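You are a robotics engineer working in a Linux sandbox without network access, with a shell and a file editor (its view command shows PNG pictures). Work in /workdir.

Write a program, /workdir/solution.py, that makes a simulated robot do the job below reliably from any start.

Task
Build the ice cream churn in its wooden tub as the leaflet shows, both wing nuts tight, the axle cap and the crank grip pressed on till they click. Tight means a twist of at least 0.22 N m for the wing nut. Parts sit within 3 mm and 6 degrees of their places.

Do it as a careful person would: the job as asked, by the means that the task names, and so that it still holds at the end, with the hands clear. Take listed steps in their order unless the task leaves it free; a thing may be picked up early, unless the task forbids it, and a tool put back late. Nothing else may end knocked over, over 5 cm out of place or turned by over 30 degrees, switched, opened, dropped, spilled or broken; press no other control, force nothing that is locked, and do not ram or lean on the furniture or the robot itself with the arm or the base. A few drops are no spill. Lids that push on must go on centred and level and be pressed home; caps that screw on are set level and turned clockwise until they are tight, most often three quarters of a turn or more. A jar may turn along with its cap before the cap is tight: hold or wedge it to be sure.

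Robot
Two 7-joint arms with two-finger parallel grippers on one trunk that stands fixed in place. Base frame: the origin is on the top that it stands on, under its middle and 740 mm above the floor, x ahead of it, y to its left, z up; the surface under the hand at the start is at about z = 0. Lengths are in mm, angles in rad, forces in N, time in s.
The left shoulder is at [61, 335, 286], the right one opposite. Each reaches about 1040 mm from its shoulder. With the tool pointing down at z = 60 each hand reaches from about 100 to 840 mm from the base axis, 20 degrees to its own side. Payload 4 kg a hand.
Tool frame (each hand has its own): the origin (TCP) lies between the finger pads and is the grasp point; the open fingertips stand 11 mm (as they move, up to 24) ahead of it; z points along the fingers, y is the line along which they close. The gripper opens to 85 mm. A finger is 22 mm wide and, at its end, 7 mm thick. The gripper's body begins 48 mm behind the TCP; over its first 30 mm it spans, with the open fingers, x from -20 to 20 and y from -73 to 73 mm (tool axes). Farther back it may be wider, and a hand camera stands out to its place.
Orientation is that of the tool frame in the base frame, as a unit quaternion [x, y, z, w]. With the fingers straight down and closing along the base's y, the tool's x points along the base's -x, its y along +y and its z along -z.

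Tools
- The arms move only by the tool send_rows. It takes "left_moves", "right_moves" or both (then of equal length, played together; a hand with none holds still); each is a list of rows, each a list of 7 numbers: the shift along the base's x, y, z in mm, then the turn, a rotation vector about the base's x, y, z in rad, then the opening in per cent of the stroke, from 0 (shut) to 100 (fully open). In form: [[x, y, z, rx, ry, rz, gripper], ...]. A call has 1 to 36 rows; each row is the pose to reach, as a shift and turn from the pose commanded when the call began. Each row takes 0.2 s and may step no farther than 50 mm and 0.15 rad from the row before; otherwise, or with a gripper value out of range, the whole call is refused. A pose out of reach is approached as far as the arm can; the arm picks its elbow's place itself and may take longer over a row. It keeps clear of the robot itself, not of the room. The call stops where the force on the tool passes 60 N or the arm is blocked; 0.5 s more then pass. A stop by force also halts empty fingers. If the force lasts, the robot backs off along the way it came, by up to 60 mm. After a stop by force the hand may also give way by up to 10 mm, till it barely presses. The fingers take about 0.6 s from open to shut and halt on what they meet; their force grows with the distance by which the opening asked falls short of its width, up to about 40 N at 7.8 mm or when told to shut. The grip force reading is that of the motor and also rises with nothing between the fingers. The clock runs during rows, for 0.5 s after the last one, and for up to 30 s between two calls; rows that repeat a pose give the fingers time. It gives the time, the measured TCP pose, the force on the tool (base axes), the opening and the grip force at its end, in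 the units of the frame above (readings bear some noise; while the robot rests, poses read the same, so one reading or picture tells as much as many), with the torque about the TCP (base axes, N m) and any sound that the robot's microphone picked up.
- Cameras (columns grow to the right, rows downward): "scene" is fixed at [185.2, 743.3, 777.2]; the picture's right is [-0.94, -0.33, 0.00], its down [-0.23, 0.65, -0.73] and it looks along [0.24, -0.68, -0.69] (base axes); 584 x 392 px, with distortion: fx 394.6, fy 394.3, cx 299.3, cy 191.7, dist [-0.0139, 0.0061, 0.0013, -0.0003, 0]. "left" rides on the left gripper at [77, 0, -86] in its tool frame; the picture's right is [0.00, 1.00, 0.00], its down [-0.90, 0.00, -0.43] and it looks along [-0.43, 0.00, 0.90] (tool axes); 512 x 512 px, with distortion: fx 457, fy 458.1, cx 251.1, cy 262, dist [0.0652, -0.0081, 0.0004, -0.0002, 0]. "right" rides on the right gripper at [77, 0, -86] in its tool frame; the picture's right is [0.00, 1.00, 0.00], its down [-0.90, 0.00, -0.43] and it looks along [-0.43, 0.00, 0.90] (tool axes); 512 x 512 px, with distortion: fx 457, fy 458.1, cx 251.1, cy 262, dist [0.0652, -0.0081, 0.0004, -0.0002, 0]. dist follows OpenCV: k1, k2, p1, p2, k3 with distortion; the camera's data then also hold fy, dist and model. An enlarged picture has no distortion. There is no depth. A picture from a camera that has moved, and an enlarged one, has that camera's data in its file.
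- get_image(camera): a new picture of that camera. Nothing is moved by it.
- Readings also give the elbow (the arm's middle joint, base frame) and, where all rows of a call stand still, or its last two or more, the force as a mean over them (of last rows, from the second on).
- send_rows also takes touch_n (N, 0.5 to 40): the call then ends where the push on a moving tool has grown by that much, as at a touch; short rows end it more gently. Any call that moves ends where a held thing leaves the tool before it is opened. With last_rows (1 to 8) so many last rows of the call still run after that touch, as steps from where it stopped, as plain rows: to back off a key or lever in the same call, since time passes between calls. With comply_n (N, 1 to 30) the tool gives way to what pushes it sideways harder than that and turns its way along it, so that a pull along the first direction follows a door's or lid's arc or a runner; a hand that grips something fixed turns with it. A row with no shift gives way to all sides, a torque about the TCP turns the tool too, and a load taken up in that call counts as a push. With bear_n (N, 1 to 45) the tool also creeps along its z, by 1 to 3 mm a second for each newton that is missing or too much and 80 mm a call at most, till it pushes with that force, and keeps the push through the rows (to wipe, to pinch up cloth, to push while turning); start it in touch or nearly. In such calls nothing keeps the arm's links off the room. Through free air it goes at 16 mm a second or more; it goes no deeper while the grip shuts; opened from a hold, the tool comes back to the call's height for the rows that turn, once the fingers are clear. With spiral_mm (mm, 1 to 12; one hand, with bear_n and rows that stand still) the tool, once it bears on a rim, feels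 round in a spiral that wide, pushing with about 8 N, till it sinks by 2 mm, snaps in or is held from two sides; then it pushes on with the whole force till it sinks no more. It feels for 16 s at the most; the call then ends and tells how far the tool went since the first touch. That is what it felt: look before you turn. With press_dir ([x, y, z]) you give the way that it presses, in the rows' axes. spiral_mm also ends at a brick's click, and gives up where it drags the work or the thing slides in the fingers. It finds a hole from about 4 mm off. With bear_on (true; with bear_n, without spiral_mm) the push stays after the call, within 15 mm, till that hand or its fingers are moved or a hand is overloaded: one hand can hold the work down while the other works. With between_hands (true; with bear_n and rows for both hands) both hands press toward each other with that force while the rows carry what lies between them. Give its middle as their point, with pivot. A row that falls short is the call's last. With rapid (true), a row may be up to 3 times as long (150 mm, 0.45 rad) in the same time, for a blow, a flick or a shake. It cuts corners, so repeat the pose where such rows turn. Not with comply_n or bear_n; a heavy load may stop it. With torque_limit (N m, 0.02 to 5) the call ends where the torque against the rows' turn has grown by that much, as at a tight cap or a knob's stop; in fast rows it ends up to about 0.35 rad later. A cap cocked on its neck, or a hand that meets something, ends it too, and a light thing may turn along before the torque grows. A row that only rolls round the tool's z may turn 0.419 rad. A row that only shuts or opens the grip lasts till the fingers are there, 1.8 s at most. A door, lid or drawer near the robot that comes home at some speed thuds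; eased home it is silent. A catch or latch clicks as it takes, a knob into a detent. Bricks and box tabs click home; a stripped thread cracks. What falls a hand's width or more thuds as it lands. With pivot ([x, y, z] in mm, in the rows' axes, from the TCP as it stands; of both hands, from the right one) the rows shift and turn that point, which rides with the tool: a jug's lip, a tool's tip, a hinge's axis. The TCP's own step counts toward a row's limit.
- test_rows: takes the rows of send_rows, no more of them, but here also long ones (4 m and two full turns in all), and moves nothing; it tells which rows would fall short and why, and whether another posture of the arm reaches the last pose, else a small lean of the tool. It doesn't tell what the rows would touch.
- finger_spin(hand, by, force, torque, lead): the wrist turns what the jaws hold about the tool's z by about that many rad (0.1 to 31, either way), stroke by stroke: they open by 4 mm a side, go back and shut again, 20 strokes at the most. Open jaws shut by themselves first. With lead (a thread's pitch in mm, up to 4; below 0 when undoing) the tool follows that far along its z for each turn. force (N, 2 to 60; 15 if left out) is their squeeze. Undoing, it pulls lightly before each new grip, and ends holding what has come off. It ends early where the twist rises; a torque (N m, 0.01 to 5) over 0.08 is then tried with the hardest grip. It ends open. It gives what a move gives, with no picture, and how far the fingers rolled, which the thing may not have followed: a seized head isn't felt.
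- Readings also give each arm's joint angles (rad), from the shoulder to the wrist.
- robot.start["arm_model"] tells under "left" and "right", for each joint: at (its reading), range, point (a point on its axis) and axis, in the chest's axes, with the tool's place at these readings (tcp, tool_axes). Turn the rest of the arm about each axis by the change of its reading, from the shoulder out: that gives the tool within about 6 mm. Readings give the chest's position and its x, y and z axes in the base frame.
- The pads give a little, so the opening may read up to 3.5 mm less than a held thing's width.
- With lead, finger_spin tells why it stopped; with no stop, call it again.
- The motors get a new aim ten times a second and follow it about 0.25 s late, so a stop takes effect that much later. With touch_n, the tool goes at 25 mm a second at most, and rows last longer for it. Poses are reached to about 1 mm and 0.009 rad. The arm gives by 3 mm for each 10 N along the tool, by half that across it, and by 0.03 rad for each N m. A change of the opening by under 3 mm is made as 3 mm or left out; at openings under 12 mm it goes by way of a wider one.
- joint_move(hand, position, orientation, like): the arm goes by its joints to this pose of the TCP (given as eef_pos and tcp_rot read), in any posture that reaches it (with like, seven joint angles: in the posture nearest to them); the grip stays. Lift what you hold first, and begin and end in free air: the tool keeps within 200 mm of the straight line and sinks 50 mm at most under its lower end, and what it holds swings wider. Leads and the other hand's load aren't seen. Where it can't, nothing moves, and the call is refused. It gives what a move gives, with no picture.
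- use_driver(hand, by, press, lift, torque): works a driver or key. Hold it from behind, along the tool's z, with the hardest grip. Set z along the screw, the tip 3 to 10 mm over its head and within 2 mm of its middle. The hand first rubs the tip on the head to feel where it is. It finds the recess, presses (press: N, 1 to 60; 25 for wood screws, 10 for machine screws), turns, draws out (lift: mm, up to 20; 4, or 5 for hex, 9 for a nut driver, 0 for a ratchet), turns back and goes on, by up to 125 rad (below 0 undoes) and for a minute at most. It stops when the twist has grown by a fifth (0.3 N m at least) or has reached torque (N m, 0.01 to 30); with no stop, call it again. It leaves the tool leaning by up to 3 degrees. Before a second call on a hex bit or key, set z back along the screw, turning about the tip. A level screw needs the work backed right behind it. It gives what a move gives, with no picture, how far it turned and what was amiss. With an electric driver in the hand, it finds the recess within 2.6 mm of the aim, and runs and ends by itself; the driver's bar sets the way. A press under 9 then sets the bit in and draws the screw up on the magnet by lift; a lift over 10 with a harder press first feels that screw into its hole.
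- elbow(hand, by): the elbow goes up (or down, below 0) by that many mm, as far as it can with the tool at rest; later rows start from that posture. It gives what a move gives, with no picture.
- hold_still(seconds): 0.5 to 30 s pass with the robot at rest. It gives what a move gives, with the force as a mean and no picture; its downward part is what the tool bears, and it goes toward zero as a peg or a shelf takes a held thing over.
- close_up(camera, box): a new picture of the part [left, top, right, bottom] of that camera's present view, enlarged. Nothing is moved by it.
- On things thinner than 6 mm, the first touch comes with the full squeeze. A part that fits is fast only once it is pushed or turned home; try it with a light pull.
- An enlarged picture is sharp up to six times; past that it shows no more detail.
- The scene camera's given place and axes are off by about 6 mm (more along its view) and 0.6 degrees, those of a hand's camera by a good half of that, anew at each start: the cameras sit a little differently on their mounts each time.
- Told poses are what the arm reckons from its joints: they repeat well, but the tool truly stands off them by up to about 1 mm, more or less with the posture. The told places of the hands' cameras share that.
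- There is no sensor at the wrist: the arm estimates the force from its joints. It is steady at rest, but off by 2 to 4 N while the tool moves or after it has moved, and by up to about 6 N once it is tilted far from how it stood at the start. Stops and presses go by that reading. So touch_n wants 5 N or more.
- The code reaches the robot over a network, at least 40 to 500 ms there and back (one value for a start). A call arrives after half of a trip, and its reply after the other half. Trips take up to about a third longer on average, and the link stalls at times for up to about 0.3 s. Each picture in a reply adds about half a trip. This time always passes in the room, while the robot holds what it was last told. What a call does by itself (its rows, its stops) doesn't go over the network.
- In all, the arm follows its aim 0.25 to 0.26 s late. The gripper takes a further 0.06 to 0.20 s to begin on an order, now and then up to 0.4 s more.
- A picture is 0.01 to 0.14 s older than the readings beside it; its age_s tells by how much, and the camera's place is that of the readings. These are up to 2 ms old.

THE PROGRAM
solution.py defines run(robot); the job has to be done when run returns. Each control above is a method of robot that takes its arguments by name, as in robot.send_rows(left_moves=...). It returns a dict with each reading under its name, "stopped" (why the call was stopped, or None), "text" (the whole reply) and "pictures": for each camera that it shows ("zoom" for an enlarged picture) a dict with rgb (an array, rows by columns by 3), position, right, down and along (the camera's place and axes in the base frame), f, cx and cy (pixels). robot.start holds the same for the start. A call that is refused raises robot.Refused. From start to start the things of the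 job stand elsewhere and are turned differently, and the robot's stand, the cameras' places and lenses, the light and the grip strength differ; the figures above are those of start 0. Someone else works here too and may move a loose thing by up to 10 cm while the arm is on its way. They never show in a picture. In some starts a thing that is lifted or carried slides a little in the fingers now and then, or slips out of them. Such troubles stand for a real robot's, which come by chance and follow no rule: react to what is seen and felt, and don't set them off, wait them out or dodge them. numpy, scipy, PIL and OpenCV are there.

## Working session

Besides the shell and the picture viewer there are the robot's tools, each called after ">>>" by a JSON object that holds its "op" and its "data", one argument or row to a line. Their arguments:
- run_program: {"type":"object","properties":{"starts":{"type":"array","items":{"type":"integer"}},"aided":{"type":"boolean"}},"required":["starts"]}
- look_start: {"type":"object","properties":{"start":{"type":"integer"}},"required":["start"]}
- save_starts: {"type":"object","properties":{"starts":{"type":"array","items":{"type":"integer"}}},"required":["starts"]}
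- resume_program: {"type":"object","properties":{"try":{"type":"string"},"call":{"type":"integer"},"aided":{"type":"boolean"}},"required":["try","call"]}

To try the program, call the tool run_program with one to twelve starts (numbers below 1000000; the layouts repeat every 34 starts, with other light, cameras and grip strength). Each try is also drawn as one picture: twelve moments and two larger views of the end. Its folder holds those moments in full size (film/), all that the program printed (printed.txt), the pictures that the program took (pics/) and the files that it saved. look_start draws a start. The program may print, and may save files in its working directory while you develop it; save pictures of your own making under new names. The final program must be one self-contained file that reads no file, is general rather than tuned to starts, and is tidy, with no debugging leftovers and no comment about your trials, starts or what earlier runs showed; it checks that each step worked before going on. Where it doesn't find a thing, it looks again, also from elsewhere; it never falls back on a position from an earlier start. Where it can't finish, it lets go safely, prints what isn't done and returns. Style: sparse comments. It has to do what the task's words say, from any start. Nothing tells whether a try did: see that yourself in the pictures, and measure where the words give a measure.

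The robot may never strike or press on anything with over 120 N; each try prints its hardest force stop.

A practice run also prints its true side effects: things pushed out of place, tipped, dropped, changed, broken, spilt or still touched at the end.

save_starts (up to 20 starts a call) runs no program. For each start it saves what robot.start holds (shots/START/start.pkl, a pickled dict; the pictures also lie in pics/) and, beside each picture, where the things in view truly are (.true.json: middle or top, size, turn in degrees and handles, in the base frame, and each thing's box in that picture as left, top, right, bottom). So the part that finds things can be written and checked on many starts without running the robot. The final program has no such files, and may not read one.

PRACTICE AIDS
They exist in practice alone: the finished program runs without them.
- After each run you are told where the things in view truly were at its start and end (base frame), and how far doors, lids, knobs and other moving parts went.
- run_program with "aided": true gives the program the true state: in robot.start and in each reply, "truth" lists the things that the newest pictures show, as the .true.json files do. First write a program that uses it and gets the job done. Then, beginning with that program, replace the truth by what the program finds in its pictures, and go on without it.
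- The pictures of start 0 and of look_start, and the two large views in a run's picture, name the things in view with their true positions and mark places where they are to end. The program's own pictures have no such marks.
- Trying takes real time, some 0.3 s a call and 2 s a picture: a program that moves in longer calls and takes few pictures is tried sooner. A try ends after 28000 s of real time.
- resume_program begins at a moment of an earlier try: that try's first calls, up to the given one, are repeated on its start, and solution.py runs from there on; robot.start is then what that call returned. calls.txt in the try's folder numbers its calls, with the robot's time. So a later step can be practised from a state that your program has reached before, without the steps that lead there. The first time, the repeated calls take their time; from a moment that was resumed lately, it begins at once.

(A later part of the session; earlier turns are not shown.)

```bash
cd /workdir; sed -n 1,330p dev/p9_job.py
```

```text
# ---------------------------------------------------------------- the job

PECKS = [(0, 0), (0, 0)] + [(1, k * PI / 2) for k in (0, 2, 1, 3)]
PECKS += [(1.7, k * PI / 4) for k in (1, 5, 3, 7, 0, 4, 2, 6)]
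MESHING = [(0.6, 0), (1.4, 0)] + [(1.4, side * a) for a in (0.04, 0.08, 0.12, 0.16) for side in (1, -1)]
PITCH = 1.25
STUD_REACH = 690
PUSH_FITS = (CAP, GRIP)
ROCKING = (-0.38, 0.16, -0.08, 0.025)


class Job:
    def __init__(self, robot):
        self.rig = Rig(robot)
        self.scout, self.planner = Scout(self.rig), Planner(self.rig)
        self.tub, self.cranked = self.scout.tub, False

    def built(self, kind):
        return next((t for t in self.rig.things if t.kind is kind and t.seat is not None), None)

    # ---- taking and leaving parts

    def approach(self, part, plan):
        """Brings the open fingers round a part, which is measured twice on the way."""
        rig, hand, kind = self.rig, plan.hand, part.kind
        self.scout.calibrate(hand)
        part.T, grasp, opening = plan.start, plan.skew @ plan.grasp, plan.width + plan.extra
        self.planner.shunned.append(part.T @ grasp)
        if opening < rig.width(hand):
            rig.set_fingers(hand, opening)
        rig.opening[hand] = opening
        tool = part.T @ grasp
        others, points, near = rig.scenery(part), apply(part.T, part.shape.sparse), tool @ shift(z=-45)
        looks = [tool @ shift(-x, 0, -z) for z in (110, 85, 60) for x in (45, 20, 0)] + [tool @ shift(-80, 0, -110)]
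        looks.sort(key=lambda T: -min(rig.camera_at(hand, T).sees(points, others).mean(), 0.5))
        rig.travel(hand, next((T for T in looks if rig.can_pass(hand, [T, near], 4)), near))
        first = rig.view(hand, part.surroundings(14))
        score, T = locate(first, kind, part.T, part.middle, 12, others, sweep=0.8)
        if score < 0.55 * kind.clarity * min(1, 0.1 + 1.5 * first.sees(points, others).mean()):
            raise Missed(f"the {part.name} is not where it was")
        part.T = relabel(kind, T, part.T)
        if not self.planner.stance(hand, [part], part.T @ grasp, opening, 40, 15, plan.slack):
            raise Trouble(f"the {part.name} needs another grasp")
        rig.glide(hand, part.T @ grasp @ shift(z=-42))
        rig.check_move(hand)
        second = rig.view(hand, part.surroundings(8))
        T = refine([first, second], part.shape, part.T, (5, 5, 1, 0, 0, 0.1), 2.0, others)
        in_view = len(second.edges_of(part.shape, T, others)) > 25
        if in_view and second.score(part.shape, T, others) < 0.35 * kind.clarity:
            raise Missed(f"the {part.name} is not where it was")
        part.T = shift(z=part.T[2, 3] - T[2, 3]) @ T
        rig.glide(hand, part.T @ grasp, pace=6, touch_n=12)
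        if rig.now["stopped"]:
            raise Missed(f"the fingers met something at the {part.name}")
        if norm((rig.tool(hand) - part.T @ grasp)[:3, 3]) > 2 + plan.slack:
            raise Trouble(f"the hand fell short of the {part.name}")

    def pick(self, part, plan):
        rig, hand = self.rig, plan.hand
        self.approach(part, plan)
        hold = inv(rig.tool(hand)) @ part.T @ plan.skew
        hold[1, 3] = inv(plan.grasp)[1, 3]
        rig.set_fingers(hand, 0)
        if not max(1.5, plan.width - 6) < rig.width(hand) < plan.width + 2 + plan.slack:
            raise Missed(f"the fingers missed the {part.name}")
        rig.held, rig.hold, rig.squeezed = part, hold, rig.width(hand)
        self.planner.shunned.pop()
        rig.lift_clear(hand)
        self.measure_hold()

    def measure_hold(self):
        """Measures how the held part sits in the fingers, where it may have slid or swung."""
        rig, part = self.rig, self.rig.held
        points = apply(rig.load, part.shape.sparse)
        view = rig.view(rig.hand, np.r_[points - 6, points + 6])
        frame = rig.tool(rig.hand) @ shift(z=finger_tip(rig.width(rig.hand)) - 4)
        score, T = fit_hold(view, part.shape, rig.load, frame)
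        swung = norm(rotvec(T @ inv(rig.load))) > 0.2
        if score < (0.45 if swung else 0.3) * part.kind.clarity:
            raise Unclear(f"it is not clear how the {part.name} sits in the fingers")
        rig.hold = inv(rig.tool(rig.hand)) @ T

    def lower(self, T, pace):
        """Lowers the held part to T unless it meets something, and tells how far above T it is."""
        rig = self.rig
        rig.glide(rig.hand, T @ inv(rig.hold), pace=pace, touch_n=7)
        return rig.load[2, 3] - T[2, 3]

    def release(self):
        rig = self.rig
        rig.held.T, rig.held = rig.load, None
        self.back_off()

    def back_off(self):
        rig, hand = self.rig, self.rig.hand
        rig.set_fingers(hand, max(rig.opening[hand], min(rig.width(hand) + LOOSE, STROKE)))
        rig.glide(hand, rig.tool(hand) @ shift(z=-24), pace=10)

    def put_down(self, goals):
        """Leaves the held part on the table in one of these poses, the first if it can."""
        rig, hand, part = self.rig, self.rig.hand, self.rig.held
        costs = [(stance[0] + (T is not goals[0]), T) for T in goals if (stance := self.planner.leaving(T))]
        if not costs:
            raise Trouble(f"there is no place for the {part.name}")
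        goal = min(costs, key=lambda option: option[0])[1]
        rig.travel(hand, shift(z=30) @ goal @ inv(rig.hold))
        with contextlib.suppress(Unclear):
            self.measure_hold()
        if self.lower(shift(z=6) @ goal, 5) < 15:
            self.lower(shift(z=-2) @ goal, 1.5)
        if rig.load[2, 3] > goal[2, 3] + 6 and len(self.planner.taken) < 4:
            self.planner.taken.append(goal[:2, 3])
            raise Trouble(f"something is under the {part.name}")
        self.release()
        part.T = goal
        rig.lift_clear(hand)
        if lean_of(goal) > 0.01 or part.last_seen is not None:
            part.forget()

    def set_aside(self):
        """Leaves the held part anywhere: upright if that can be done, else as it hangs."""
        rig, part = self.rig, self.rig.held
        rig.lift_clear(rig.hand)
        spots = self.planner.spots(part)
        hanging = part.shape.grounded(pose(rot=rig.load[:3, :3]))
        for rest in (np.eye(4), hanging):
            goals = [T for spot in spots for T in self.planner.placings(part, spot, rest, 2 * PI)]
            if any(map(self.planner.leaving, goals)):
                break
        self.put_down(goals)

    def shove(self, part):
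        """Pushes a part out of a place where the fingers can't take it."""
        rig, (hand, start, end) = self.rig, self.planner.to_shove(part)
        rig.set_fingers(hand, 0)
        rig.travel(hand, start @ shift(z=-45))
        rig.glide(hand, start, pace=6, touch_n=12)
        if not rig.now["stopped"]:
            rig.glide(hand, end, pace=5, touch_n=9)
            part.T = pose(0.8 * (rig.tool(hand) - start)[:3, 3] * (1, 1, 0)) @ part.T
        self.recover()

    def swivel(self, can):
        """Drags a lying can round under the open fingertips, as it would roll away from a push."""
        rig, (hand, tool, drag, angle) = self.rig, self.planner.to_swivel(can)
        rig.travel(hand, tool @ shift(z=-45))
        rig.set_fingers(hand, ASTRIDE)
        rig.glide(hand, tool @ shift(z=6), pace=2, touch_n=7)
        hold = inv(rig.tool(hand)) @ can.T
        rig.set_fingers(hand, ASTRIDE - 8)
        rig.glide(hand, pose(drag) @ rig.tool(hand), pace=5, touch_n=20)
        if not rig.now["stopped"]:
            rig.roll(hand, angle, 0.1, torque_limit=1.5)
        can.T = rig.tool(hand) @ hold
        self.recover()

    # ---- putting parts in

    def seat_by(self, step, mouth):
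        """Where a part belongs, going by one of its mouths."""
        hosts = mouth.host, next((m.host for m in step.mouths if m.keyed), TUB)
        seat, keyed = (host.T @ inv(host.seat) @ step.seat for host in map(self.built, hosts))
        return seat @ turn(Z * yaw_of(inv(seat) @ keyed))

    def entry(self, step, mouth, spin, rise=0.0):
        """The pose of a part as it comes to a mouth, or some way before that."""
        return self.seat_by(step, mouth) @ shift(z=mouth.entry - step.seat[2, 3] + rise) @ spin

    def feature(self, step, mouth):
        """The host of a mouth, the mouth's middle, and the piece of the host that shows where it is."""
        host = self.built(mouth.host)
        middle = apply(inv(host.seat), (*step.seat[:2, 3], mouth.height))
        return host, apply(host.T, middle), host.shape.near(middle, mouth.size or 130)

    def lookout(self, step, spin):
        """A tool pose near the seat from which the mouth shows past the held part, and its height over the mouth."""
        rig, hand, first = self.rig, self.rig.hand, step.mouths[0]
        host, _, piece = self.feature(step, next((m for m in step.mouths if m.size), first))
        points = apply(host.T, piece.edges[::len(piece.edges) // 40 + 1, :3])
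        best = -np.inf, None, None
        for rise, x, y in itertools.product((22, 12, 35, 55, 85, 120, 150), (55, 30, 0, -40), (0, 45, -45)):
            over = self.entry(step, first, spin, rise) @ inv(rig.hold)
            look = over @ shift(-x, y)
            merit = -0.002 * (2 * abs(rise - 22) + abs(x - 55) + abs(y))
            if merit + 1 > best[0]:
                blockers = [(rig.held.shape, look @ rig.hold), *rig.scenery(host)]
                merit += rig.camera_at(hand, look).sees(points, blockers).mean()
                if merit > best[0] and rig.can_pass(hand, [look, over], 6):
                    best = merit, look, rise
        if best[1] is None:
            raise Trouble("there is no room over the seat")
        return best[1:]

    def track_churn(self):
        """Brings the churn's pose up to date from where the hand is."""
        if not self.scout.track(self.rig.view(self.rig.hand), 0.35, 0.01 if self.built(BRIDGE) else 0.001):
            raise Trouble("the tub is not where it was")

    def aim(self, step, spin):
        """Brings the held part over its seat, and measures on the way where the mouths are."""
        rig, hand = self.rig, self.rig.hand
        look, rise = self.lookout(step, spin)
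        rig.travel(hand, look)
        self.measure_hold()
        self.track_churn()
        for mouth in step.mouths:
            if mouth.size:
                host, middle, piece = self.feature(step, mouth)
                view = rig.view(hand, middle + (mouth.size + 5) * np.r_[np.eye(3), -np.eye(3)])
                yaws = np.linspace(-0.8, 0.7, 16) if mouth.keyed or mouth.host is PADDLE else [0]
                score, T = pinpoint(view, piece, host.T, middle, yaws, rig.in_sight(host))
                doubt = (apply(T @ inv(host.T), middle) - middle) / 2 * (mouth.host in (BRIDGE, LARGE_GEAR))
                if score > 0.25:
                    host.T = pose(-doubt) @ T
        rig.glide(hand, self.entry(step, step.mouths[0], spin, rise) @ inv(rig.hold))
        rig.check_move(hand)
        self.measure_hold()

    def enter(self, step, mouth, spin):
        """Lowers the held part into a mouth; where it meets the rim, it tries again a little aside."""
        rig, hand = self.rig, self.rig.hand
        entry = self.entry(step, mouth, spin)
        if rig.load[2, 3] > entry[2, 3] + 7 and not any(self.lower(entry @ shift(z=4), 5) < 2.5 for _ in range(3)):
            raise Trouble("something is in the way")
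        if mouth.play:
            asides = [pose(mouth.play * r * way(yaw_of(rig.tool(hand)) + a)) for r, a in PECKS]
        else:
            outward = self.built(BRIDGE).T[:3, 0]
            asides = [pose(out * outward) @ about(entry[:3, 3], Z * a) for out, a in MESHING]
        if rig.held.kind is BUSH and mouth.host is BRIDGE:
            twist = about(entry[:3, 3], Z * 0.7 * np.sign(rig.joints(hand)[6] * rig.arms[hand].signs[6]))
            asides[2:] = [aside @ twist for aside in asides[:10]]
        for k, aside in enumerate(asides):
            if k:
                rig.glide(hand, aside @ entry @ shift(z=3) @ inv(rig.hold), pace=2)
            if self.lower(aside @ entry @ shift(z=-4.5), 1.5) < 2:
                return
        raise Trouble(f"the {rig.held.name} does not go in")

    def settle(self, step):
        """Lowers the held part the rest of the way, easing it to and fro if it sticks."""
        rig = self.rig
        _, _, axis, at = self.seat_by(step, step.mouths[-1])[:3].T
        seat = pose(axis * (at[2] - rig.load[2, 3])) @ rig.load
        short = 5.0 if step.kind in PUSH_FITS else 2.5
        for k, (r, a) in enumerate(PECKS[:6]):
            if k:
                rig.glide(rig.hand, shift(z=2) @ rig.tool(rig.hand))
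            twist = turn(Z * 0.15 * (k % 2) * (step.kind.period == 0))
            if self.lower(shift(z=-1.5) @ pose(0.7 * r * way(a)) @ seat @ twist, 3) < 1.5 + short:
                return
        if rig.load[2, 3] > at[2] + short + 3:
            raise Trouble(f"the {rig.held.name} does not go home")

    def line_up(self, step, spin):
        """Centres the held part on the bridge and turns it, with what is geared to it, into line."""
        rig, bridge = self.rig, self.built(BRIDGE)
        seat = bridge.T @ inv(bridge.seat) @ step.seat @ spin
        aside = np.clip((seat - rig.load)[:2, 3], -1.5, 1.5)
        turned = about(rig.load[:3, 3], Z * yaw_of(inv(rig.load) @ seat))
        rig.glide(rig.hand, shift(*aside, 0.8) @ turned @ rig.tool(rig.hand))

    def insert(self, step, spin):
        rig = self.rig
        for tries_left in (2, 1, 0):
            try:
                self.aim(step, spin)
                rig.heard = ""
                for mouth in step.mouths:
                    self.enter(step, mouth, spin)
                if step.kind is NUT:
                    return self.start_thread()
                self.settle(step)
                if step.kind in (SMALL_GEAR, LARGE_GEAR, CRANK):
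                    self.line_up(step, spin)
                return
            except Trouble as trouble:
                if not (tries_left and rig.held):
                    raise
                report(trouble)
                rig.lift_clear(rig.hand)
                self.scout.measure_tub()

    def measure(self, part, yaws=(0,)):
        """The score of a part close before the hand, whose pose is brought up to date."""
        view, others = self.rig.view(self.rig.hand, part.surroundings(6)), self.rig.scenery(part)
        T = max((part.T @ turn(Z * yaw) for yaw in yaws), key=lambda T: view.score(part.shape, T, others, slack=1.0))
        part.T = refine([view], part.shape, T, (1.5, 1.5, 1, 0.02, 0.02, 0.1), 3.0, others)
        return view.score(part.shape, part.T, others)

    def inspect(self, part, step):
        """Checks that a part that was let go sits in its seat, and counts it as built in."""
        seat, sag = self.seat_by(step, step.mouths[-1]), SAG if part.kind is CRANK else np.eye(4)
        part.T, part.seat = part.T @ sag, None
        if self.measure(part) < 0.3 * part.kind.clarity:
            raise Lost(f"the {part.name} is not in its seat")
        miss, pushed = inv(seat) @ part.T @ inv(sag), part.kind in PUSH_FITS
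        if norm(miss[:2, 3]) > 4 or miss[2, 3] > (9 if pushed else 4) or lean_of(miss) > 0.1:
            raise Trouble(f"the {part.name} does not sit right")
        part.seat = step.seat
        part.T = relabel(part.kind, seat @ flat(*miss[:2, 3] * pushed, yaw_of(miss)), self.tub.T @ step.seat) @ sag

    # ---- wing nuts

    def stroke_start(self, at, hold):
        """The heading of a nut from which the wrist best makes a clockwise half turn."""
        def strain(yaw):
            arm = self.rig.arms[self.rig.hand]
            ends = [arm.solve(pose(at) @ turn(Z * (yaw - a)) @ inv(hold)) for a in (0, PI / 2, PI)]
            return np.inf if any(q is None for q in ends) else max(abs(q[6]) for q in ends)

        return min(np.arange(0, 2 * PI, 0.1), key=strain)

    def start_thread(self):
        """Sets the held nut on its stud, gives it half a turn and tries it with a light pull."""
        rig, hand = self.rig, self.rig.hand
        self.lower(shift(z=-3) @ rig.load, 1)
        rig.roll(hand, -PI, 0.16, -PITCH / 2, torque_limit=0.6)
        before, height = rig.push(hand), rig.load[2, 3]
        rig.glide(hand, shift(z=4) @ rig.tool(hand), pace=0.8, touch_n=7)
        if not rig.now["stopped"] and before - rig.push(hand) < 5:
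            raise Trouble("the wing nut did not take the thread")
        rig.glide(hand, shift(z=height - rig.load[2, 3]) @ rig.tool(hand))

    def feels_tight(self, slack):
        """Turns on in small steps, and tells whether the twist comes to about twice what is asked."""
        rig, twists = self.rig, []
        while len(twists) < 10:
            twists.append(rig.twist(rig.hand) - slack)
```

```bash
cd /workdir; sed -n 330,620p dev/p9_job.py
```

```text
            twists.append(rig.twist(rig.hand) - slack)
            recent = np.mean(twists[-3:])
            if twists[-1] > 0.75 or (len(twists) >= 3 and recent > 0.48):
                return True
            if len(twists) >= 4 and recent < 0.15:
                break
            rig.roll(rig.hand, -0.1, 0.06)
        return False

    def tighten(self, nut):
        """Runs a nut down by half turns. The fingers hold its hub, and their edges drive its wings."""
        rig, hand, down = self.rig, self.rig.hand, nut.seat[2, 3]
        grasp = grasp_of(NUT.holds[0], np.eye(4), 0, 0)
        start, idle = self.stroke_start(nut.T[:3, 3], inv(grasp)), []
        rig.set_fingers(hand, 48)
        if norm(rig.tool(hand)[:3, 3] - apply(nut.T, grasp[:3, 3])) > 10:
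            rig.travel(hand, flat(*nut.T[:2, 3], start, nut.T[2, 3] + 24) @ grasp)
        for _ in range(22):
            rig.roll(hand, wrap(start - yaw_of(rig.tool(hand) @ inv(grasp)) - 2.1) + 2.1, 0.4)
            idle.append(rig.twist(hand))
            if self.measure(nut) < 0.4 * NUT.clarity:
                nut.seat = None
                raise Lost("the wing nut is not on its stud")
            early = wrap(yaw_of(nut.T) - start + 1.1, PI) - 1.1
            nut.T = flat(*nut.T[:2, 3], start + early, max(nut.T[2, 3], down))
            rig.glide(hand, nut.T @ grasp, pace=5, touch_n=12)
            rig.set_fingers(hand, 0)
            hold = inv(rig.tool(hand)) @ nut.T
            rig.roll(hand, -PI - early, 0.16, -PITCH / 2, torque_limit=0.5)
            resists = rig.now["stopped"] or rig.twist(hand) - np.median(idle) > 0.3
            tight = resists and nut.T[2, 3] < down + 2.5 and self.feels_tight(np.median(idle))
            nut.T = rig.tool(hand) @ hold
            rig.set_fingers(hand, 48)
            if tight:
                return self.back_off()
        raise Trouble("the wing nut does not come tight")

    # ---- push fits

    def hover(self, part, places, yaws=np.arange(24) * PI / 12, along=()):
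        """Takes open fingers to just over a built-in part that is to go through these places, and gives the grasp."""
        hand, grasp = self.planner.steady(part, places, yaws, along)
        self.scout.calibrate(hand)
        self.rig.set_fingers(hand, part.kind.holds[0].width + WIDE)
        self.rig.travel(hand, pose(places[0]) @ grasp @ shift(z=-30))
        self.track_churn()
        return grasp

    def press(self, part):
        """Presses a part on with the shut fingertips, harder and harder till it clicks."""
        rig, hand, axis = self.rig, self.rig.hand, part.T[:3, 2]
        if rig.clicked:
            return
        tool = pose(apply(part.T, Z * part.shape.box[1, 2]), rig.tool(hand)[:3, :3]) @ shift(z=-finger_tip(0))
        rig.glide(hand, pose(14 * axis) @ tool)
        rig.set_fingers(hand, 0)
        idle, depth = rig.push(hand), 0.0
        rig.glide(hand, pose(-3 * axis) @ tool, pace=2, touch_n=7)
        while not rig.clicked and rig.push(hand) - idle < 49 and depth < 30 and rig.tool(hand)[2, 3] > tool[2, 3] - 7:
            rig.rows(hand, np.outer((-1, -2), (*axis, 0, 0, 0)))
            depth += 2
        rig.rows(hand, np.outer(np.linspace(0, depth + 12, 6)[1:], (*axis, 0, 0, 0)))
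        if not rig.clicked:
            raise Trouble(f"the {part.name} did not click")

    def crank_stroke(self, angles):
        """Pushes the grip through these angles round the axle. It is stiff on its pin, so the fingers stay loose."""
        rig, crank, grip = self.rig, self.built(CRANK), self.built(GRIP)

        def places():
            return np.array([apply(about(crank.T[:3, 3], Z * a) @ crank.T, (62, 0, 7)) for a in angles])

        middle = yaw_of(crank.T) + (min(angles) + max(angles)) / 2
        grasp = self.hover(grip, places()[::3], (middle, middle + PI), [crank])
        self.measure_crank()
        rig.glide(rig.hand, pose(places()[0]) @ grasp, pace=5, touch_n=12)
        rig.check_move(rig.hand)
        rig.set_fingers(rig.hand, GRIP.holds[0].width + 3)
        rig.rows(rig.hand, np.c_[places() - places()[0], 0 * places()], touch_n=12)
        reached = apply(rig.tool(rig.hand) @ inv(grasp), (0, 0, 0))
        crank.T = flat(*crank.T[:2, 3], heading(reached - crank.T[:3, 3]), crank.T[2, 3])
        self.back_off()
        self.measure_crank()

    def measure_crank(self):
        crank = self.built(CRANK)
        if self.measure(crank, np.linspace(-0.45, 0.45, 31)) < 0.4 * CRANK.clarity:
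            raise Trouble("the crank is not where it should be")
        self.built(GRIP).T = crank.T @ shift(62, 0, 7)

    def crank_forward(self):
        """Turns the crank clockwise till it points outward, and rocks it there to even out the play in the gears."""
        crank, bridge = self.built(CRANK), self.built(BRIDGE)
        crank.T = crank.T @ inv(SAG)
        for _ in range(10):
            angle = wrap(yaw_of(crank.T) - yaw_of(bridge.T) - 2) + 2
            if abs(angle) < 0.04:
                self.cranked = True
                return
            stops = [0, -0.9] if angle > 0.9 else [0, *np.subtract(ROCKING, angle)]
            legs = [np.linspace(a, b, int(abs(b - a) / 0.1) + 2) for a, b in zip(stops, stops[1:])]
            try:
                self.crank_stroke(np.concatenate(legs))
            except Trouble as trouble:
                report(trouble)
                self.recover()
                self.scout.measure_tub()
        raise Trouble("the crank does not turn")

    # ---- the whole

    def stud_offset(self):
        """The way from the farther stud to the base of the arm that would screw its nut on."""
        bases = [self.rig.arms[hand].root[:3, 3] for hand in self.planner.screwing_hands()]
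        studs = apply(self.tub.T, [step.seat[:3, 3] for step in STEPS if step.kind is NUT])
        return max((min(((base - stud) * (1, 1, 0) for base in bases), key=norm) for stud in studs), key=norm)

    def draw_tub(self, offset):
        """Slides the tub by its rim, no farther than it takes to bring both studs within reach."""
        rig, tub = self.rig, self.tub
        length = min(norm(offset) - STUD_REACH + 12, 40)
        hands = rig.hand, other(rig.hand)
        ways = itertools.product((0, 0.3, -0.3, 0.6, -0.6), (0, 0.25, -0.25, 0.5, -0.5), hands, (0, PI))
        for aside, along, hand, flip in ways:
            pull = pose(length * way(heading(offset) + aside))
            angle = heading(offset) + aside + along - yaw_of(tub.T)
            grasp = grasp_of(Pinch(89 * way(angle) + 104 * Z, angle, 8, 8), tub.T, flip, 0)
            room = rig.clearance(hand, raised(apply(pull @ tub.T, tub.shape.skin[::7]), 0), [tub], -200)
            stances = [self.planner.stance(hand, [], tub.T @ grasp, 24, 45, 30),
                       self.planner.stance(hand, [tub], pull @ tub.T @ grasp, 24, 24, 30)]
            if room > 3 and all(stances):
                break
        else:
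            raise Trouble("the tub is too far away")
        self.scout.calibrate(hand)
        rig.travel(hand, tub.T @ grasp @ shift(z=-110))
        rig.set_fingers(hand, 24)
        rig.glide(hand, tub.T @ grasp, pace=6, touch_n=12)
        if not rig.now["stopped"]:
            rig.set_fingers(hand, 0)
            rig.glide(hand, pull @ rig.tool(hand), pace=3, touch_n=30)
            tub.T = pull @ tub.T
        self.recover()
        self.scout.measure_tub()

    def advance(self, part, step):
        """Makes the next move with a part that is not yet in its seat."""
        rig, seat = self.rig, self.seat_by(step, step.mouths[0])
        plan = self.planner.to_seat(part, part.T, step, seat)
        if plan is None:
            if plan := self.planner.to_stop(part, step, seat):
                self.pick(part, plan)
                return self.put_down(plan.goals)
            (self.swivel if part.kind is CAN else self.shove)(part)
            return part.forget()
        spin = inv(seat) @ plan.goals[0]
        self.pick(part, plan)
        if part.kind is NUT:
            spin = turn(Z * (self.stroke_start(seat[:3, 3], rig.hold) - yaw_of(seat)))
        self.insert(step, spin)
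        if part.kind is NUT:
            part.T, part.seat, rig.held = rig.load, step.seat, None
        else:
            self.release()
            self.inspect(part, step)

    def recover(self):
        """Gets the hand empty and into free air."""
        if self.rig.held:
            self.set_aside()
        else:
            self.back_off()
            self.rig.lift_clear(self.rig.hand)

    def choose(self, step):
        """The part for a step: the one that sits in its seat, or else the handiest of its kind."""
        parts = [part for part in self.scout.parts if part.kind is step.kind]
        if seated := [part for part in parts if part.seat is step.seat]:
            return seated[0]
        loose, seat = [part for part in parts if part.seat is None], self.seat_by(step, step.mouths[0])
        return min(loose, key=lambda part: self.planner.to_seat(part, part.T, step, seat) is None)

    def guesses(self, step):
        """Poses in which a part may have come to rest in its seat or on the way down to it."""
        seat, period = self.seat_by(step, step.mouths[0]), step.kind.period
        rises = sorted({0, 3, 6, *(mouth.entry - step.seat[2, 3] for mouth in step.mouths)})
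        return [seat @ flat(0, 0, yaw, rise) for rise in rises for yaw in np.arange(0, period or 0.1, PI / 24)]

    def fasten(self, part):
        if part.kind is NUT and not part.fast:
            self.tighten(part)
        elif part.kind in PUSH_FITS and not part.fast:
            self.press(part)
        part.fast = True

    def review(self, part):
        """Looks the churn over, and checks that a part that fits in two ways is the right way round."""
        self.rig.lift_clear(self.rig.hand)
        overview, others = self.scout.overview(), self.rig.scenery(part)
        if part.kind in (PADDLE, BRIDGE):
            poses = [refine(overview.views, part.shape, T, (2, 2, 0, 0, 0, 0.1), 3.0, others)
                     for T in (part.T, part.T @ part.kind.guises[0])]
            right, wrong = (np.divide(*evidence(overview.views, part.shape, T, others)) for T in poses)
            if wrong > right + 0.08:
                part.T, part.seat, part.fast = poses[1], None, False
                raise Trouble(f"the {part.name} is the wrong way round")
        self.scout.memory = overview

    def build(self, step):
        """Does one step of the leaflet, and tries again where it fails."""
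        part, trouble, searches = self.choose(step), None, 0
        for _ in range(16):
            try:
                if trouble:
                    self.recover()
                    trouble = None
                if part.T is None:
                    self.scout.find_again(part, self.guesses(step))
                if part.seat is None:
                    self.advance(part, step)
                elif part.kind in PUSH_FITS and not part.fast:
                    self.hover(part, [part.T[:3, 3]])
                    self.inspect(part, step)
                    self.rig.heard = ""
                if part.seat is not None:
                    self.fasten(part)
                    return self.review(part)
            except Trouble as error:
                report(trouble := error)
                if isinstance(error, Lost):
                    part.forget()
                if isinstance(error, (Missed, Stuck)):
                    part.mirages.append(part.last_seen)
                if (searches := searches + isinstance(error, (NotFound, Stuck))) > 2:
                    break
        raise Trouble(f"the {part.name} could not be built in")

    def complete(self, steps):
        """Works through some steps and turns the crank; a cap that pops off its catch then is pressed again."""
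        for step in steps:
            self.build(step)
        self.rig.heard = ""
        self.crank_forward()
        if "pop" in self.rig.heard:
            self.built(CAP).fast = False
            self.build(STEPS[-1])

    def left_to_do(self):
        left = [f"the {part.name}" for part in self.scout.parts if not part.fast]
        return left if self.cranked else [*left, "turning the crank outward"]

    def prepare(self):
        self.scout.survey()
        self.planner.ground = Delaunay([thing.middle[:2] for thing in self.scout.parts])
        for _ in range(2):
            if norm(self.stud_offset()) > STUD_REACH:
                self.draw_tub(self.stud_offset())
        self.scout.memory = self.scout.overview()

    def let_go(self):
        """Lowers what is still held onto whatever is under it."""
        if self.rig.held:
            self.lower(shift(z=-300) @ self.rig.load, 9)
            self.release()

    def stand_back(self):
        for action in (self.recover, self.let_go, lambda: self.rig.fold(self.rig.hand)):
            try:
                action()
            except Trouble as trouble:
                report(trouble)


def report(trouble):
    print(f"Trouble: {trouble}.")


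def run(robot):
    job = Job(robot)
    try:
        job.prepare()
        job.complete(STEPS)
    except Trouble as trouble:
        report(trouble)
    finally:
        job.stand_back()
    left = job.left_to_do()
    print(f"Not done: {', '.join(left)}." if left else "The churn is built.")
```

```bash
cd /workdir; cat dev/p6_rig.py
```

```text
def other(hand):
    return HANDS[hand == "left"]


def finger_tip(width):
    """How far the fingertips stand ahead of the TCP at this opening."""
    return np.sqrt(57.15 ** 2 - (width / 2 - 4.9) ** 2) - 32.44


@functools.cache
def gripper_balls(width):
    """Balls (x, y, z, radius) in the tool frame that fill the gripper, its camera and the wrist."""
    half, tip = width / 2, finger_tip(width)
    finger = [(x, half + 3.5, tip - back, 4) for x in (-7.5, 0, 7.5) for back in (4, 11, 18)]
    finger += [(x, half + out, tip - back, r) for x in (-6, 6) for out, back, r in ((6, 26, 7), (10, 35, 10))]
    finger += [(0, half + 9, tip - 12, 5.5), (0, half + 15, tip - 48, 16), (0, 39 + half / 1.9, -46 - half / 3, 13)]
    side = finger + [(0, 56 + half / 9, -68 - half / 3, 14), (0, 24, -68, 21), (0, 20, -100, 38)]
    side += [(-44, 7, -93, 14), (62, 28, -154, 24)]
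    body = [(0, 0, -68, 21), (75, 0, -95, 28), (45, 0, -110, 28), (-42, 0, -108, 19)]
    wrist = [(0, 0, -135, 42), (0, 0, -185, 78), (0, 0, -260, 50)]
    return np.r_[side, np.multiply(side, (1, -1, 1, 1)), body, wrist]


def moved_balls(T, balls):
    return np.c_[apply(T, balls[:, :3]), balls[:, 3]]


def strung(a, b, r, count):
    return raised(np.linspace(a, b, count), r)


TRUNK = np.r_[strung((0, 0, 0), (0, 0, 70), 50, 4), strung((-90, 0, 110), (50, 0, 110), 38, 7),
              strung((-50, 0, 130), (-150, 0, 850), 28, 26), [(-170, 0, 950, 110)]]
FOLDED = np.array([0, -0.3, 0, 0.5, 0, 1.2, 0])
STROKE = 85.2


class Rig:
    """The two arms, moved clear of all that is known to stand in the room."""

    def __init__(self, robot):
        self.robot, self.now, self.tools = robot, {}, {}
        self.note(robot.start)
        self.arms = {h: Arm(h, robot.start) for h in HANDS}
        self.lens = {h: robot.start["pictures"][h] for h in HANDS}
        self.told_mount = {h: inv(self.tool(h)) @ pose(p["position"], self.axes_of(p)) for h, p in self.lens.items()}
        self.mount = dict(self.told_mount)
        self.opening = {h: STROKE for h in HANDS}
        columns = [strung(a.root[:3, 3] * (1, 1, 0), a.root[:3, 3], 56, 8) for a in self.arms.values()]
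        idle = {h: np.r_[self.arm_balls(h, FOLDED), strung(*self.arms[h].place(FOLDED)[1][:2], 66, 10)] for h in HANDS}
        self.fixed = {h: np.concatenate([TRUNK, *columns, idle[other(h)]]) for h in HANDS}
        self.folded = set()
        self.things = []
        self.wall = None
        self.aimed = {h: self.tool(h)[:3, 3] for h in HANDS}
        self.hand, self.heard = HANDS[0], ""
        self.held = self.hold = self.squeezed = None

    def call(self, name, **arguments):
        try:
            reply = getattr(self.robot, name)(**arguments)
        except self.robot.Refused as refusal:
            raise Refused(f"{name} was refused: {refusal}")
        self.note(reply)
        self.heard += str(reply.get("heard") or "")
        if self.held and (self.width(self.hand) < 0.45 * self.squeezed or "left the tool" in (reply["stopped"] or "")):
            part, self.held = self.held, None
            part.T, self.aimed[self.hand] = self.load, self.tool(self.hand)[:3, 3]
            raise Lost(f"the {part.name} left the fingers")
        return reply

    def note(self, reply):
        self.now = reply
        for hand in HANDS:
            self.tools[hand] = pose(reply[hand + "_eef_pos"], Rotation.from_quat(reply[hand + "_tcp_rot"]).as_matrix())

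    def tool(self, hand):
        return self.tools[hand]

    def joints(self, hand):
        return np.array(self.now[hand + "_joint angles"])

    def width(self, hand):
        return self.now[hand + "_grip_width"]

    def push(self, hand):
        return self.now[hand + "_wrist_force"][2]

    def twist(self, hand):
        return self.now[hand + "_ft_torque"][2]

    @property
    def clicked(self):
        return "snap" in self.heard or "click" in self.heard

    @staticmethod
    def axes_of(picture):
        return Rotation.from_matrix(np.c_[picture["right"], picture["down"], picture["along"]]).as_matrix()

    @property
    def load(self):
        """The pose of the held part."""
        return self.tool(self.hand) @ self.hold

    def scenery(self, *but):
        """Shapes and poses of all known things that are not in the hand."""
        return [(t.shape, t.T) for t in self.things if t.T is not None and t is not self.held and t not in but]

    def in_sight(self, *but):
        """The scenery and the held part."""
        return self.scenery(*but) + ([(self.held.shape, self.load)] if self.held else [])

    def clearance(self, hand, balls, but=(), floor=0.0):
        """The least distance of these balls from the room, the trunk and the other arm, up to 60."""
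        centres, radii = balls[:, :3], balls[:, 3]
        gap = min((centres[:, 2] - radii).min() - floor, 60.0)
        if self.wall is not None:
            gap = min(gap, (-apply(inv(self.wall), centres)[:, 1] - radii).min())
        fixed = self.fixed[hand]
        gap = min(gap, (cdist(centres, fixed[:, :3]) - radii[:, None] - fixed[:, 3]).min())
        for shape, T in self.scenery(*but):
            local = apply(inv(T), centres)
            near = np.linalg.norm(local - np.clip(local, *shape.box), axis=1) - radii < gap
            if near.any():
                gap = min(gap, (shape.tree.query(local[near])[0] - radii[near]).min())
        return gap

    def room(self, part, T):
        """How far a part at pose T would be from other things."""
        return self.clearance(self.hand, raised(apply(T, part.shape.sparse), 0), [part], -200)

    def arm_balls(self, hand, q, opening=STROKE):
        T, (shoulder, elbow, wrist) = self.arms[hand].place(q)
        links = strung((shoulder + elbow) / 2, elbow, 58, 5), strung(elbow, wrist, 56, 7)
        return np.concatenate([*links, moved_balls(T, gripper_balls(round(opening)))])

    def sweep(self, hand, stops):
        """The balls that fill the arm and its load, at each of many postures between these."""
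        postures = [q for a, b in zip(stops, stops[1:] + stops[-1:])
                    for q in np.linspace(a, b, int(abs(b - a) @ (40, 40, 25, 30, 15, 15, 5)) + 1, endpoint=False)]
        balls = np.array([self.arm_balls(hand, q, max(self.width(hand), self.opening[hand])) for q in postures])
        if not self.held:
            return balls
        load = raised(apply(self.hold, self.held.shape.sparse), 3)
        return np.concatenate([balls, [moved_balls(self.arms[hand].place(q)[0], load) for q in postures]], 1)

    def way_clearance(self, hand, stops):
        return self.clearance(hand, np.concatenate(self.sweep(hand, stops)))

    def can_pass(self, hand, tools, gap):
        """Whether the arm can go straight from one of these poses to the next."""
        stops = [self.arms[hand].solve(T) for T in tools]
        if any(q is None for q in stops) or any(abs(a - b).max() > 1.5 for a, b in zip(stops, stops[1:])):
            return False
        return self.way_clearance(hand, stops) > gap

    def lifted(self, hand, q, level):
        """A posture with the tool higher up: straight up if it can be, else drawn in or raised by the shoulder."""
        arm = self.arms[hand]
        T = arm.place(q)[0]
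        inward, rise = (arm.root - T)[:3, 3] * (1, 1, 0), level - T[2, 3]
        swung = np.clip(q - arm.signs * (0, min(rise / norm(inward), 0.6), 0, 0, 0, 0, 0), arm.low, arm.high)
        for back in (0, 30, 60, 100, 150, 220):
            higher = arm.solve(pose(unit(inward) * back + Z * rise) @ T)
            if higher is not None and abs(higher - q).max() < 1.6:
                return max((higher, swung), key=lambda p: self.way_clearance(hand, [q, p])) if back else higher
        return swung

    def detour(self, hand, start, goal, is_clear):
        """A way through postures picked at random, grown from both ends."""
        arm, random, trees = self.arms[hand], np.random.default_rng(0), ([[start]], [[goal]])
        for side in (0, 1) * 400:
            near = trees[side][random.integers(len(trees[side]))]
            q = np.clip(near[-1] + random.normal(0, 0.2, 7) * (1, 1, 0, 1, 1, 1, 1), arm.low, arm.high)
            if is_clear([near[-1], q]):
                trees[side].append([*near, q])
                far = min(trees[1 - side], key=lambda path: norm(path[-1] - q))
                if is_clear([q, far[-1]]):
                    return [*near, q, *far[::-1]][::-1 if side else 1]
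        raise Trouble("there is no clear way")

    def route(self, hand, start, goal):
        """The lowest way between two postures that keeps well clear, but for what is close to something at its ends."""
        ends = [self.sweep(hand, [q])[0] for q in (start, goal)]
        rooms = [np.array([self.clearance(hand, ball[None]) - 3 for ball in end]) for end in ends]

        def is_clear(stops, margin=5):
            balls = self.sweep(hand, stops)
            needs = [room + (margin - 5) / 150 * np.linalg.norm(balls - end, axis=2) for end, room in zip(ends, rooms)]
            balls[..., 3] += np.minimum(np.minimum(*needs), margin)
            return self.clearance(hand, np.concatenate(balls)) >= 0

        heights = [self.arms[hand].place(q)[0][2, 3] for q in (start, goal)]
        for margin, rise in itertools.product((20, 12, 5), (0, 50, 100, 160, 230, 320, 420)):
            level = min(heights) + rise
            stops = [start, *(self.lifted(hand, q, level) for q, z in zip((start, goal), heights) if z < level), goal]
            if is_clear(stops, margin):
                return stops
        return self.detour(hand, start, goal, is_clear)

    def swing(self, hand, start, goal):
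        """A joint move, in pieces where the tool would stray, an outstretched arm would lag, or the robot refuses."""
        arm = self.arms[hand]
        path = np.array([arm.place(q)[0][:3, 3] for q in np.linspace(start, goal, 9)])
        strays = np.linalg.norm(path - np.linspace(path[0], path[-1], 9), axis=1).max() > 130
        sinks = path[:, 2].min() < path[[0, -1], 2].min() - 25
        lags = norm((arm.place(start)[1][2] - arm.root[:3, 3])[:2]) > 650 and start[1] - goal[1] > 0.12
        T = arm.place(goal)[0]
        if not (strays or sinks or lags):
            with contextlib.suppress(Refused):
                at, quaternion = T[:3, 3].tolist(), Rotation.from_matrix(T[:3, :3]).as_quat().tolist()
                self.call("joint_move", hand=hand, position=at, orientation=quaternion, like=goal.tolist())
                self.aimed[hand] = T[:3, 3]
                return self.check_move(hand)
        if abs(goal - start).max() > 0.12:
            self.swing(hand, start, (start + goal) / 2)
            self.swing(hand, (start + goal) / 2, goal)
        else:
            self.glide(hand, T, touch_n=20)
            self.check_move(hand)

    def check_move(self, hand):
        if reason := self.now["stopped"]:
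            self.call("hold_still", seconds=1.5)
            self.aimed[hand] = self.tool(hand)[:3, 3]
            raise Trouble(f"the arm {reason}")

    def go(self, hand, goal):
        for q in self.route(hand, self.joints(hand), goal)[1:]:
            if abs(q - self.joints(hand)).max() > 0.004:
                self.swing(hand, self.joints(hand), q)

    def fold(self, hand):
        if hand not in self.folded:
            self.go(hand, np.r_[FOLDED[:6], np.clip(self.joints(hand)[6], -2.8, 2.8)])
            self.folded.add(hand)

    def travel(self, hand, T):
        """Takes the tool to T through free air, with the other arm folded away."""
        goal = self.arms[hand].solve(T)
        if goal is None:
            raise Trouble("a pose is out of reach")
        self.fold(other(hand))
        self.folded.discard(hand)
        self.hand = hand
        self.go(hand, goal)

    def rows(self, hand, rows, **options):
        """Plays rows of shifts and turns, and keeps count of the commanded position."""
        percent = float(np.clip(100 * self.opening[hand] / STROKE, 0, 100))
        origin, step = self.aimed[hand], np.array(rows[-1][:3], float)
        self.call("send_rows", **{hand + "_moves": [[*map(float, row), percent] for row in rows]}, **options)
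        if self.now["stopped"]:
            step = unit(step) * (unit(step) @ (self.tool(hand)[:3, 3] - origin))
        self.aimed[hand] = origin + step

    def glide(self, hand, T, pace=25.0, **options):
        """Takes the tool to T along a straight line; of the arm's present miss, half is taken to last."""
        here = self.tool(hand)
        origin = here[:3, 3] + np.clip((self.aimed[hand] - here[:3, 3]) / 2, -1.2, 1.2)
        step = np.r_[T[:3, 3] - origin, rotvec(T @ inv(here))]
        count = min(int(max(norm(step[:3]) / pace, norm(step[3:]) / 0.12)) + 1, 36)
        self.rows(hand, np.linspace(0, step, count + 1)[1:], **options)

    def roll(self, hand, angle, pace, rise=0.0, **options):
        """Turns the tool about the upright."""
        self.rows(hand, np.linspace(0, (0, 0, rise, 0, 0, angle), int(abs(angle) / pace) + 2)[1:], **options)

    def set_fingers(self, hand, opening):
        self.opening[hand] = opening
        self.rows(hand, np.zeros((1, 6)))

    def lift_clear(self, hand):
        """Raises the hand and its load straight up till they are clear of all things, as far as the arm reaches."""
        start = goal = self.tool(hand)
        for rise in (10, 20, 30, 50, 80, 110, 140, 170, 200):
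            q = self.arms[hand].solve(shift(z=rise) @ start)
            if q is None:
                break
            goal = shift(z=rise) @ start
            if rise >= 30 and self.way_clearance(hand, [q]) > 9:
                break
        self.glide(hand, goal, pace=10, touch_n=20)
        self.check_move(hand)

    def camera_at(self, hand, tool):
        """The hand's camera as it would see from this tool pose."""
        lens, width = self.lens[hand], self.width(hand)
        blockers = [(FINGER, tool @ turn(Z * a) @ shift(0, width / 2, finger_tip(width))) for a in (0, PI)]
        return Camera(tool @ self.mount[hand], lens["f"], (lens["cx"], lens["cy"]), lens["rgb"].shape[1::-1], blockers)

    def view(self, hand, around=None):
        """A picture from the hand's camera, enlarged round the given points if there are any."""
        if around is None:
            picture = self.robot.get_image(camera=hand)["pictures"][hand]
        else:
            camera = self.camera_at(hand, self.tool(hand))
            full = camera.size.min()
            uv = np.clip(camera.project(around), 0, full)
            side = int(np.clip(1.15 * np.ptp(uv, axis=0).max() + 20, full / 5, full))
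            left, top = (int(c) for c in np.clip((uv.min(0) + uv.max(0) - side) / 2, 0, full - side))
            picture = self.robot.close_up(camera=hand, box=[left, top, left + side, top + side])["pictures"]["zoom"]
        # The camera's axes are told with more digits than the tool's.
        self.tools[hand] = pose(self.tool(hand)[:3, 3], self.axes_of(picture) @ self.told_mount[hand][:3, :3].T)
        camera = self.camera_at(hand, self.tool(hand))
        return View(picture, camera.T, camera.blockers)

    def vantage(self, hand, eye, target, roll=0.0):
        """The tool pose that looks from eye to target, with the picture's top away from the arm's base."""
        along = unit(np.subtract(target, eye))
        right = unit(np.cross(along, way(heading(eye - self.arms[hand].root[:3, 3]) + roll)))
        return pose(eye, np.c_[right, np.cross(along, right), along]) @ inv(self.mount[hand])
```

```bash
cd /workdir; ls runs | tail -14; cat runs/047_start132/printed.txt; echo; cat runs/047_start111/printed.txt; cat dev/d_slip.py; cat /tmp/w.py | head -40; cat dev/d_pic.py
```

```text
046_start49
046_start54
047_start102
047_start105
047_start108
047_start111
047_start114
047_start117
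047_start120
047_start123
047_start126
047_start129
047_start132
047_start135
Trouble: the wing nut left the fingers.
Trouble: the fingers missed the wing nut.
Trouble: the wing nut can't be taken from where it is.
Trouble: the wing nut needs another grasp.
Trouble: the fingers missed the wing nut.
Trouble: the wing nut is not where it was.
Trouble: the wing nut needs another grasp.
Trouble: the wing nut can't be taken from where it is.
Trouble: not found: wing nut.
Trouble: the wing nut could not be built in.
Not done: the wing nut, the bush, the small gear, the large gear, the crank, the crank grip, the axle cap, turning the crank outward.

Trouble: the bridge left the fingers.
Trouble: the bridge is not where it was.
Trouble: the bridge is not where it was.
Trouble: the bridge is not where it was.
Trouble: not found: bridge.
Trouble: not found: bridge.
Trouble: not found: bridge.
Trouble: the bridge could not be built in.
Not done: the bridge, the wing nut, the wing nut, the bush, the small gear, the large gear, the crank, the crank grip, the axle cap, turning the crank outward.

# ---- dev: lets each part fall once at a random moment of its way to the seat, to practise recovery
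DROPPED=set(); SL=dict(left=None)
_ins=Job.insert
def insert(self,step,spin):
    rng=SL.setdefault('rng',np.random.default_rng(int(abs(self.tub.T[0,3])*1000)+globals().get('SEED',0)))
    if id(step) not in DROPPED and step.kind in globals().get('WHICH',BY_SIZE) and rng.random()<globals().get('RATE',0.6):
        SL['left']=rng.choice(['way','way','way','way','look','over']); SL['far']=rng.choice([150,600]); SL['step']=step
    DROPPED.add(id(step))
    try: return _ins(self,step,spin)
    finally: SL['left']=None
Job.insert=insert
def let_fall(rig):
    part,hand=rig.held,rig.hand; how=SL['left']; SL['left']=None
    part.T,rig.held=rig.load,None
    rig.set_fingers(hand,min(rig.width(hand)+6,STROKE)); log('   DROP',part.name,how,show(inv(LOG['job'].tub.T)@part.T).round()); LOG['t']=LOG.get('t',0)-1
    raise Lost(f'test drop of {part.name} ({how})')
_sw=Rig.swing
def swing_(self,hand,start,goal):
    if SL['left']=='way' and self.held:
        qs=np.linspace(start,goal,40)[2:]; d=np.array([norm((apply(self.arms[hand].place(q)[0]@self.hold,self.held.shape.middle)-LOG['job'].tub.T[:3,3])[:2]) for q in qs])
        ok=(d<SL['far'])&(d>(110 if SL['far']>200 else 0))
        if ok.any() and np.ptp(d)>30:
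            SL['left']='x'; _sw(self,hand,start,qs[SL['rng'].choice(np.flatnonzero(ok))]); SL['left']='way'; let_fall(self)
    return _sw(self,hand,start,goal)
Rig.swing=swing_
_tc=Job.track_churn
def track_churn(self):
    _tc(self)
    if SL['left'] in('look','way'): let_fall(self.rig)
Job.track_churn=track_churn
_en=Job.enter
def enter(self,step,mouth,spin):
    if SL['left']=='over': let_fall(self.rig)
    _en(self,step,mouth,spin)
    if SL['left']=='mouth': let_fall(self.rig)
Job.enter=enter
_b2=Job.build
def build(self,step):
    LOG['t']=11
    try: _b2(self,step)
    except (Trouble,SystemExit) as t:
        print('FAILED',step.kind.name); log('FAILED',step.kind.name); LOG['t']=0
        if step.kind not in (NUT,BUSH,SMALL_GEAR,CAP,BLOCK,COVER): raise Trouble('stop')
        self.recover()
        for p in self.scout.parts:
            if p.kind is step.kind and p.seat is None and (p.last_seen is not None or p.T is None): self.scout.parts.remove(p); p.T=None; break
Job.build=build
def find(self,parts,_f=Scout.find):
    if len(parts)>1: return _f(self,parts)
    if not self.sweep(parts,[(apply(self.tub.T,(*at,0)),560,0) for at in NEAR_FIELDS]): raise SystemExit
Scout.find=find
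_rep2=report
def report(t):
    if 'test drop' in str(t): log('!! TROUBLE',t)
    else: _rep2(t)

WHICH=(BLOCK,); RATE=1.0; LAST=2
Job.crank_forward=lambda self: None
Scout.find=find.__defaults__[0]
def insert(self,step,spin):
    if id(step) not in DROPPED:
        DROPPED.add(id(step)); rig=self.rig; part=rig.held; rng=SL.setdefault('rng',np.random.default_rng(int(abs(self.tub.T[0,3])*1000)))
        for _ in range(400):
            T=self.tub.T@flat(rng.uniform(-45,45),np.sign(step.seat[1,3])*rng.uniform(15,60),rng.uniform(-.5,.5),rng.uniform(120,170))@turn(np.r_[rng.uniform(-.12,.12,2),0])@spin
            if rig.can_pass(rig.hand,[shift(z=z)@T@inv(rig.hold) for z in (20,0)],8): break
        rig.travel(rig.hand,T@inv(rig.hold)); SL['left']='tub'; let_fall(rig)
    return _ins(self,step,spin)
Job.insert=insert
_pk=Job.pick
def pick(self,part,plan):
    if plan.extra==SNUG: log('   identify: SNUG skew',rotvec(plan.skew).round(2),'clear',round(self.rig.clearance(plan.hand,moved_balls(plan.start@plan.skew@plan.grasp,gripper_balls(plan.width+SNUG)),[part],-60),1))
    _pk(self,part,plan)
Job.pick=pick
exec(open('/workdir/dev/d_fm.py').read())
import json,glob
def picview(t,n,width=85.2,err=np.eye(4)):
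    f=glob.glob(f'/workdir/runs/{t}/pics/{n:03d}_*.png')[0]; p=json.load(open(f[:-4]+'.json')); p['rgb']=cv2.imread(f)[...,::-1].copy()
    T=pose(p['position'],Rig.axes_of(p)); mount=pose((77,0,-86),Rotation.from_matrix(np.c_[(0,1,0),(-.9,0,-.43),(-.43,0,.9)]).as_matrix()); tool=T@inv(mount)
    return View(p,T@err,[(FINGER,tool@turn(Z*a)@shift(0,width/2,finger_tip(width))) for a in (0,PI)])
def over(v,items,others=()):
    im=v.rgb.copy()
    for sh,T,col in items:
        rows=v.edges_of(sh,T,others); uv,n=v.trace(rows,T)
        for p in uv: cv2.circle(im,tuple(np.round(p*16).astype(int)),12,col,-1,cv2.LINE_AA,4)
    return im
def showims(ims,cols,size=400):
    ims=[cv2.resize(i,(size,size),interpolation=cv2.INTER_AREA) for i in ims]; ims+=[0*ims[0]]*(-len(ims)%cols)
    cv2.imwrite('/tmp/m.png',np.vstack([np.hstack(ims[k:k+cols]) for k in range(0,len(ims),cols)])[...,::-1])
```

```bash
cd /workdir; sed -n 385,420p runs/047_start132/calls.txt | cut -c1-220; ls runs/047_start132/pics | wc -l; ls runs/047_start132
```

```text
385 577.4 s joint_move
386 578.4 s send_rows
387 579.5 s send_rows
388 581.2 s send_rows
389 583.6 s joint_move
390 585.0 s send_rows
391 585.0 s get_image
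392 589.6 s close_up
393 590.5 s close_up
394 591.3 s close_up
395 592.1 s close_up
396 594.8 s joint_move
397 594.8 s close_up
398 597.7 s joint_move
399 597.7 s close_up
400 600.5 s joint_move
401 600.5 s close_up
402 621.6 s send_rows
403 625.8 s joint_move
404 625.8 s close_up
405 627.1 s send_rows
406 627.2 s close_up
407 629.5 s send_rows
408 631.2 s send_rows
409 632.6 s send_rows
410 633.8 s send_rows
411 635.5 s send_rows
412 636.7 s joint_move
413 640.5 s joint_move
414 641.7 s send_rows
415 641.8 s get_image
416 646.8 s close_up
417 647.7 s close_up
418 648.6 s close_up
419 649.2 s close_up
420 651.9 s joint_move
884
calls.txt
film
film.png
pics
printed.txt
solution.py
```

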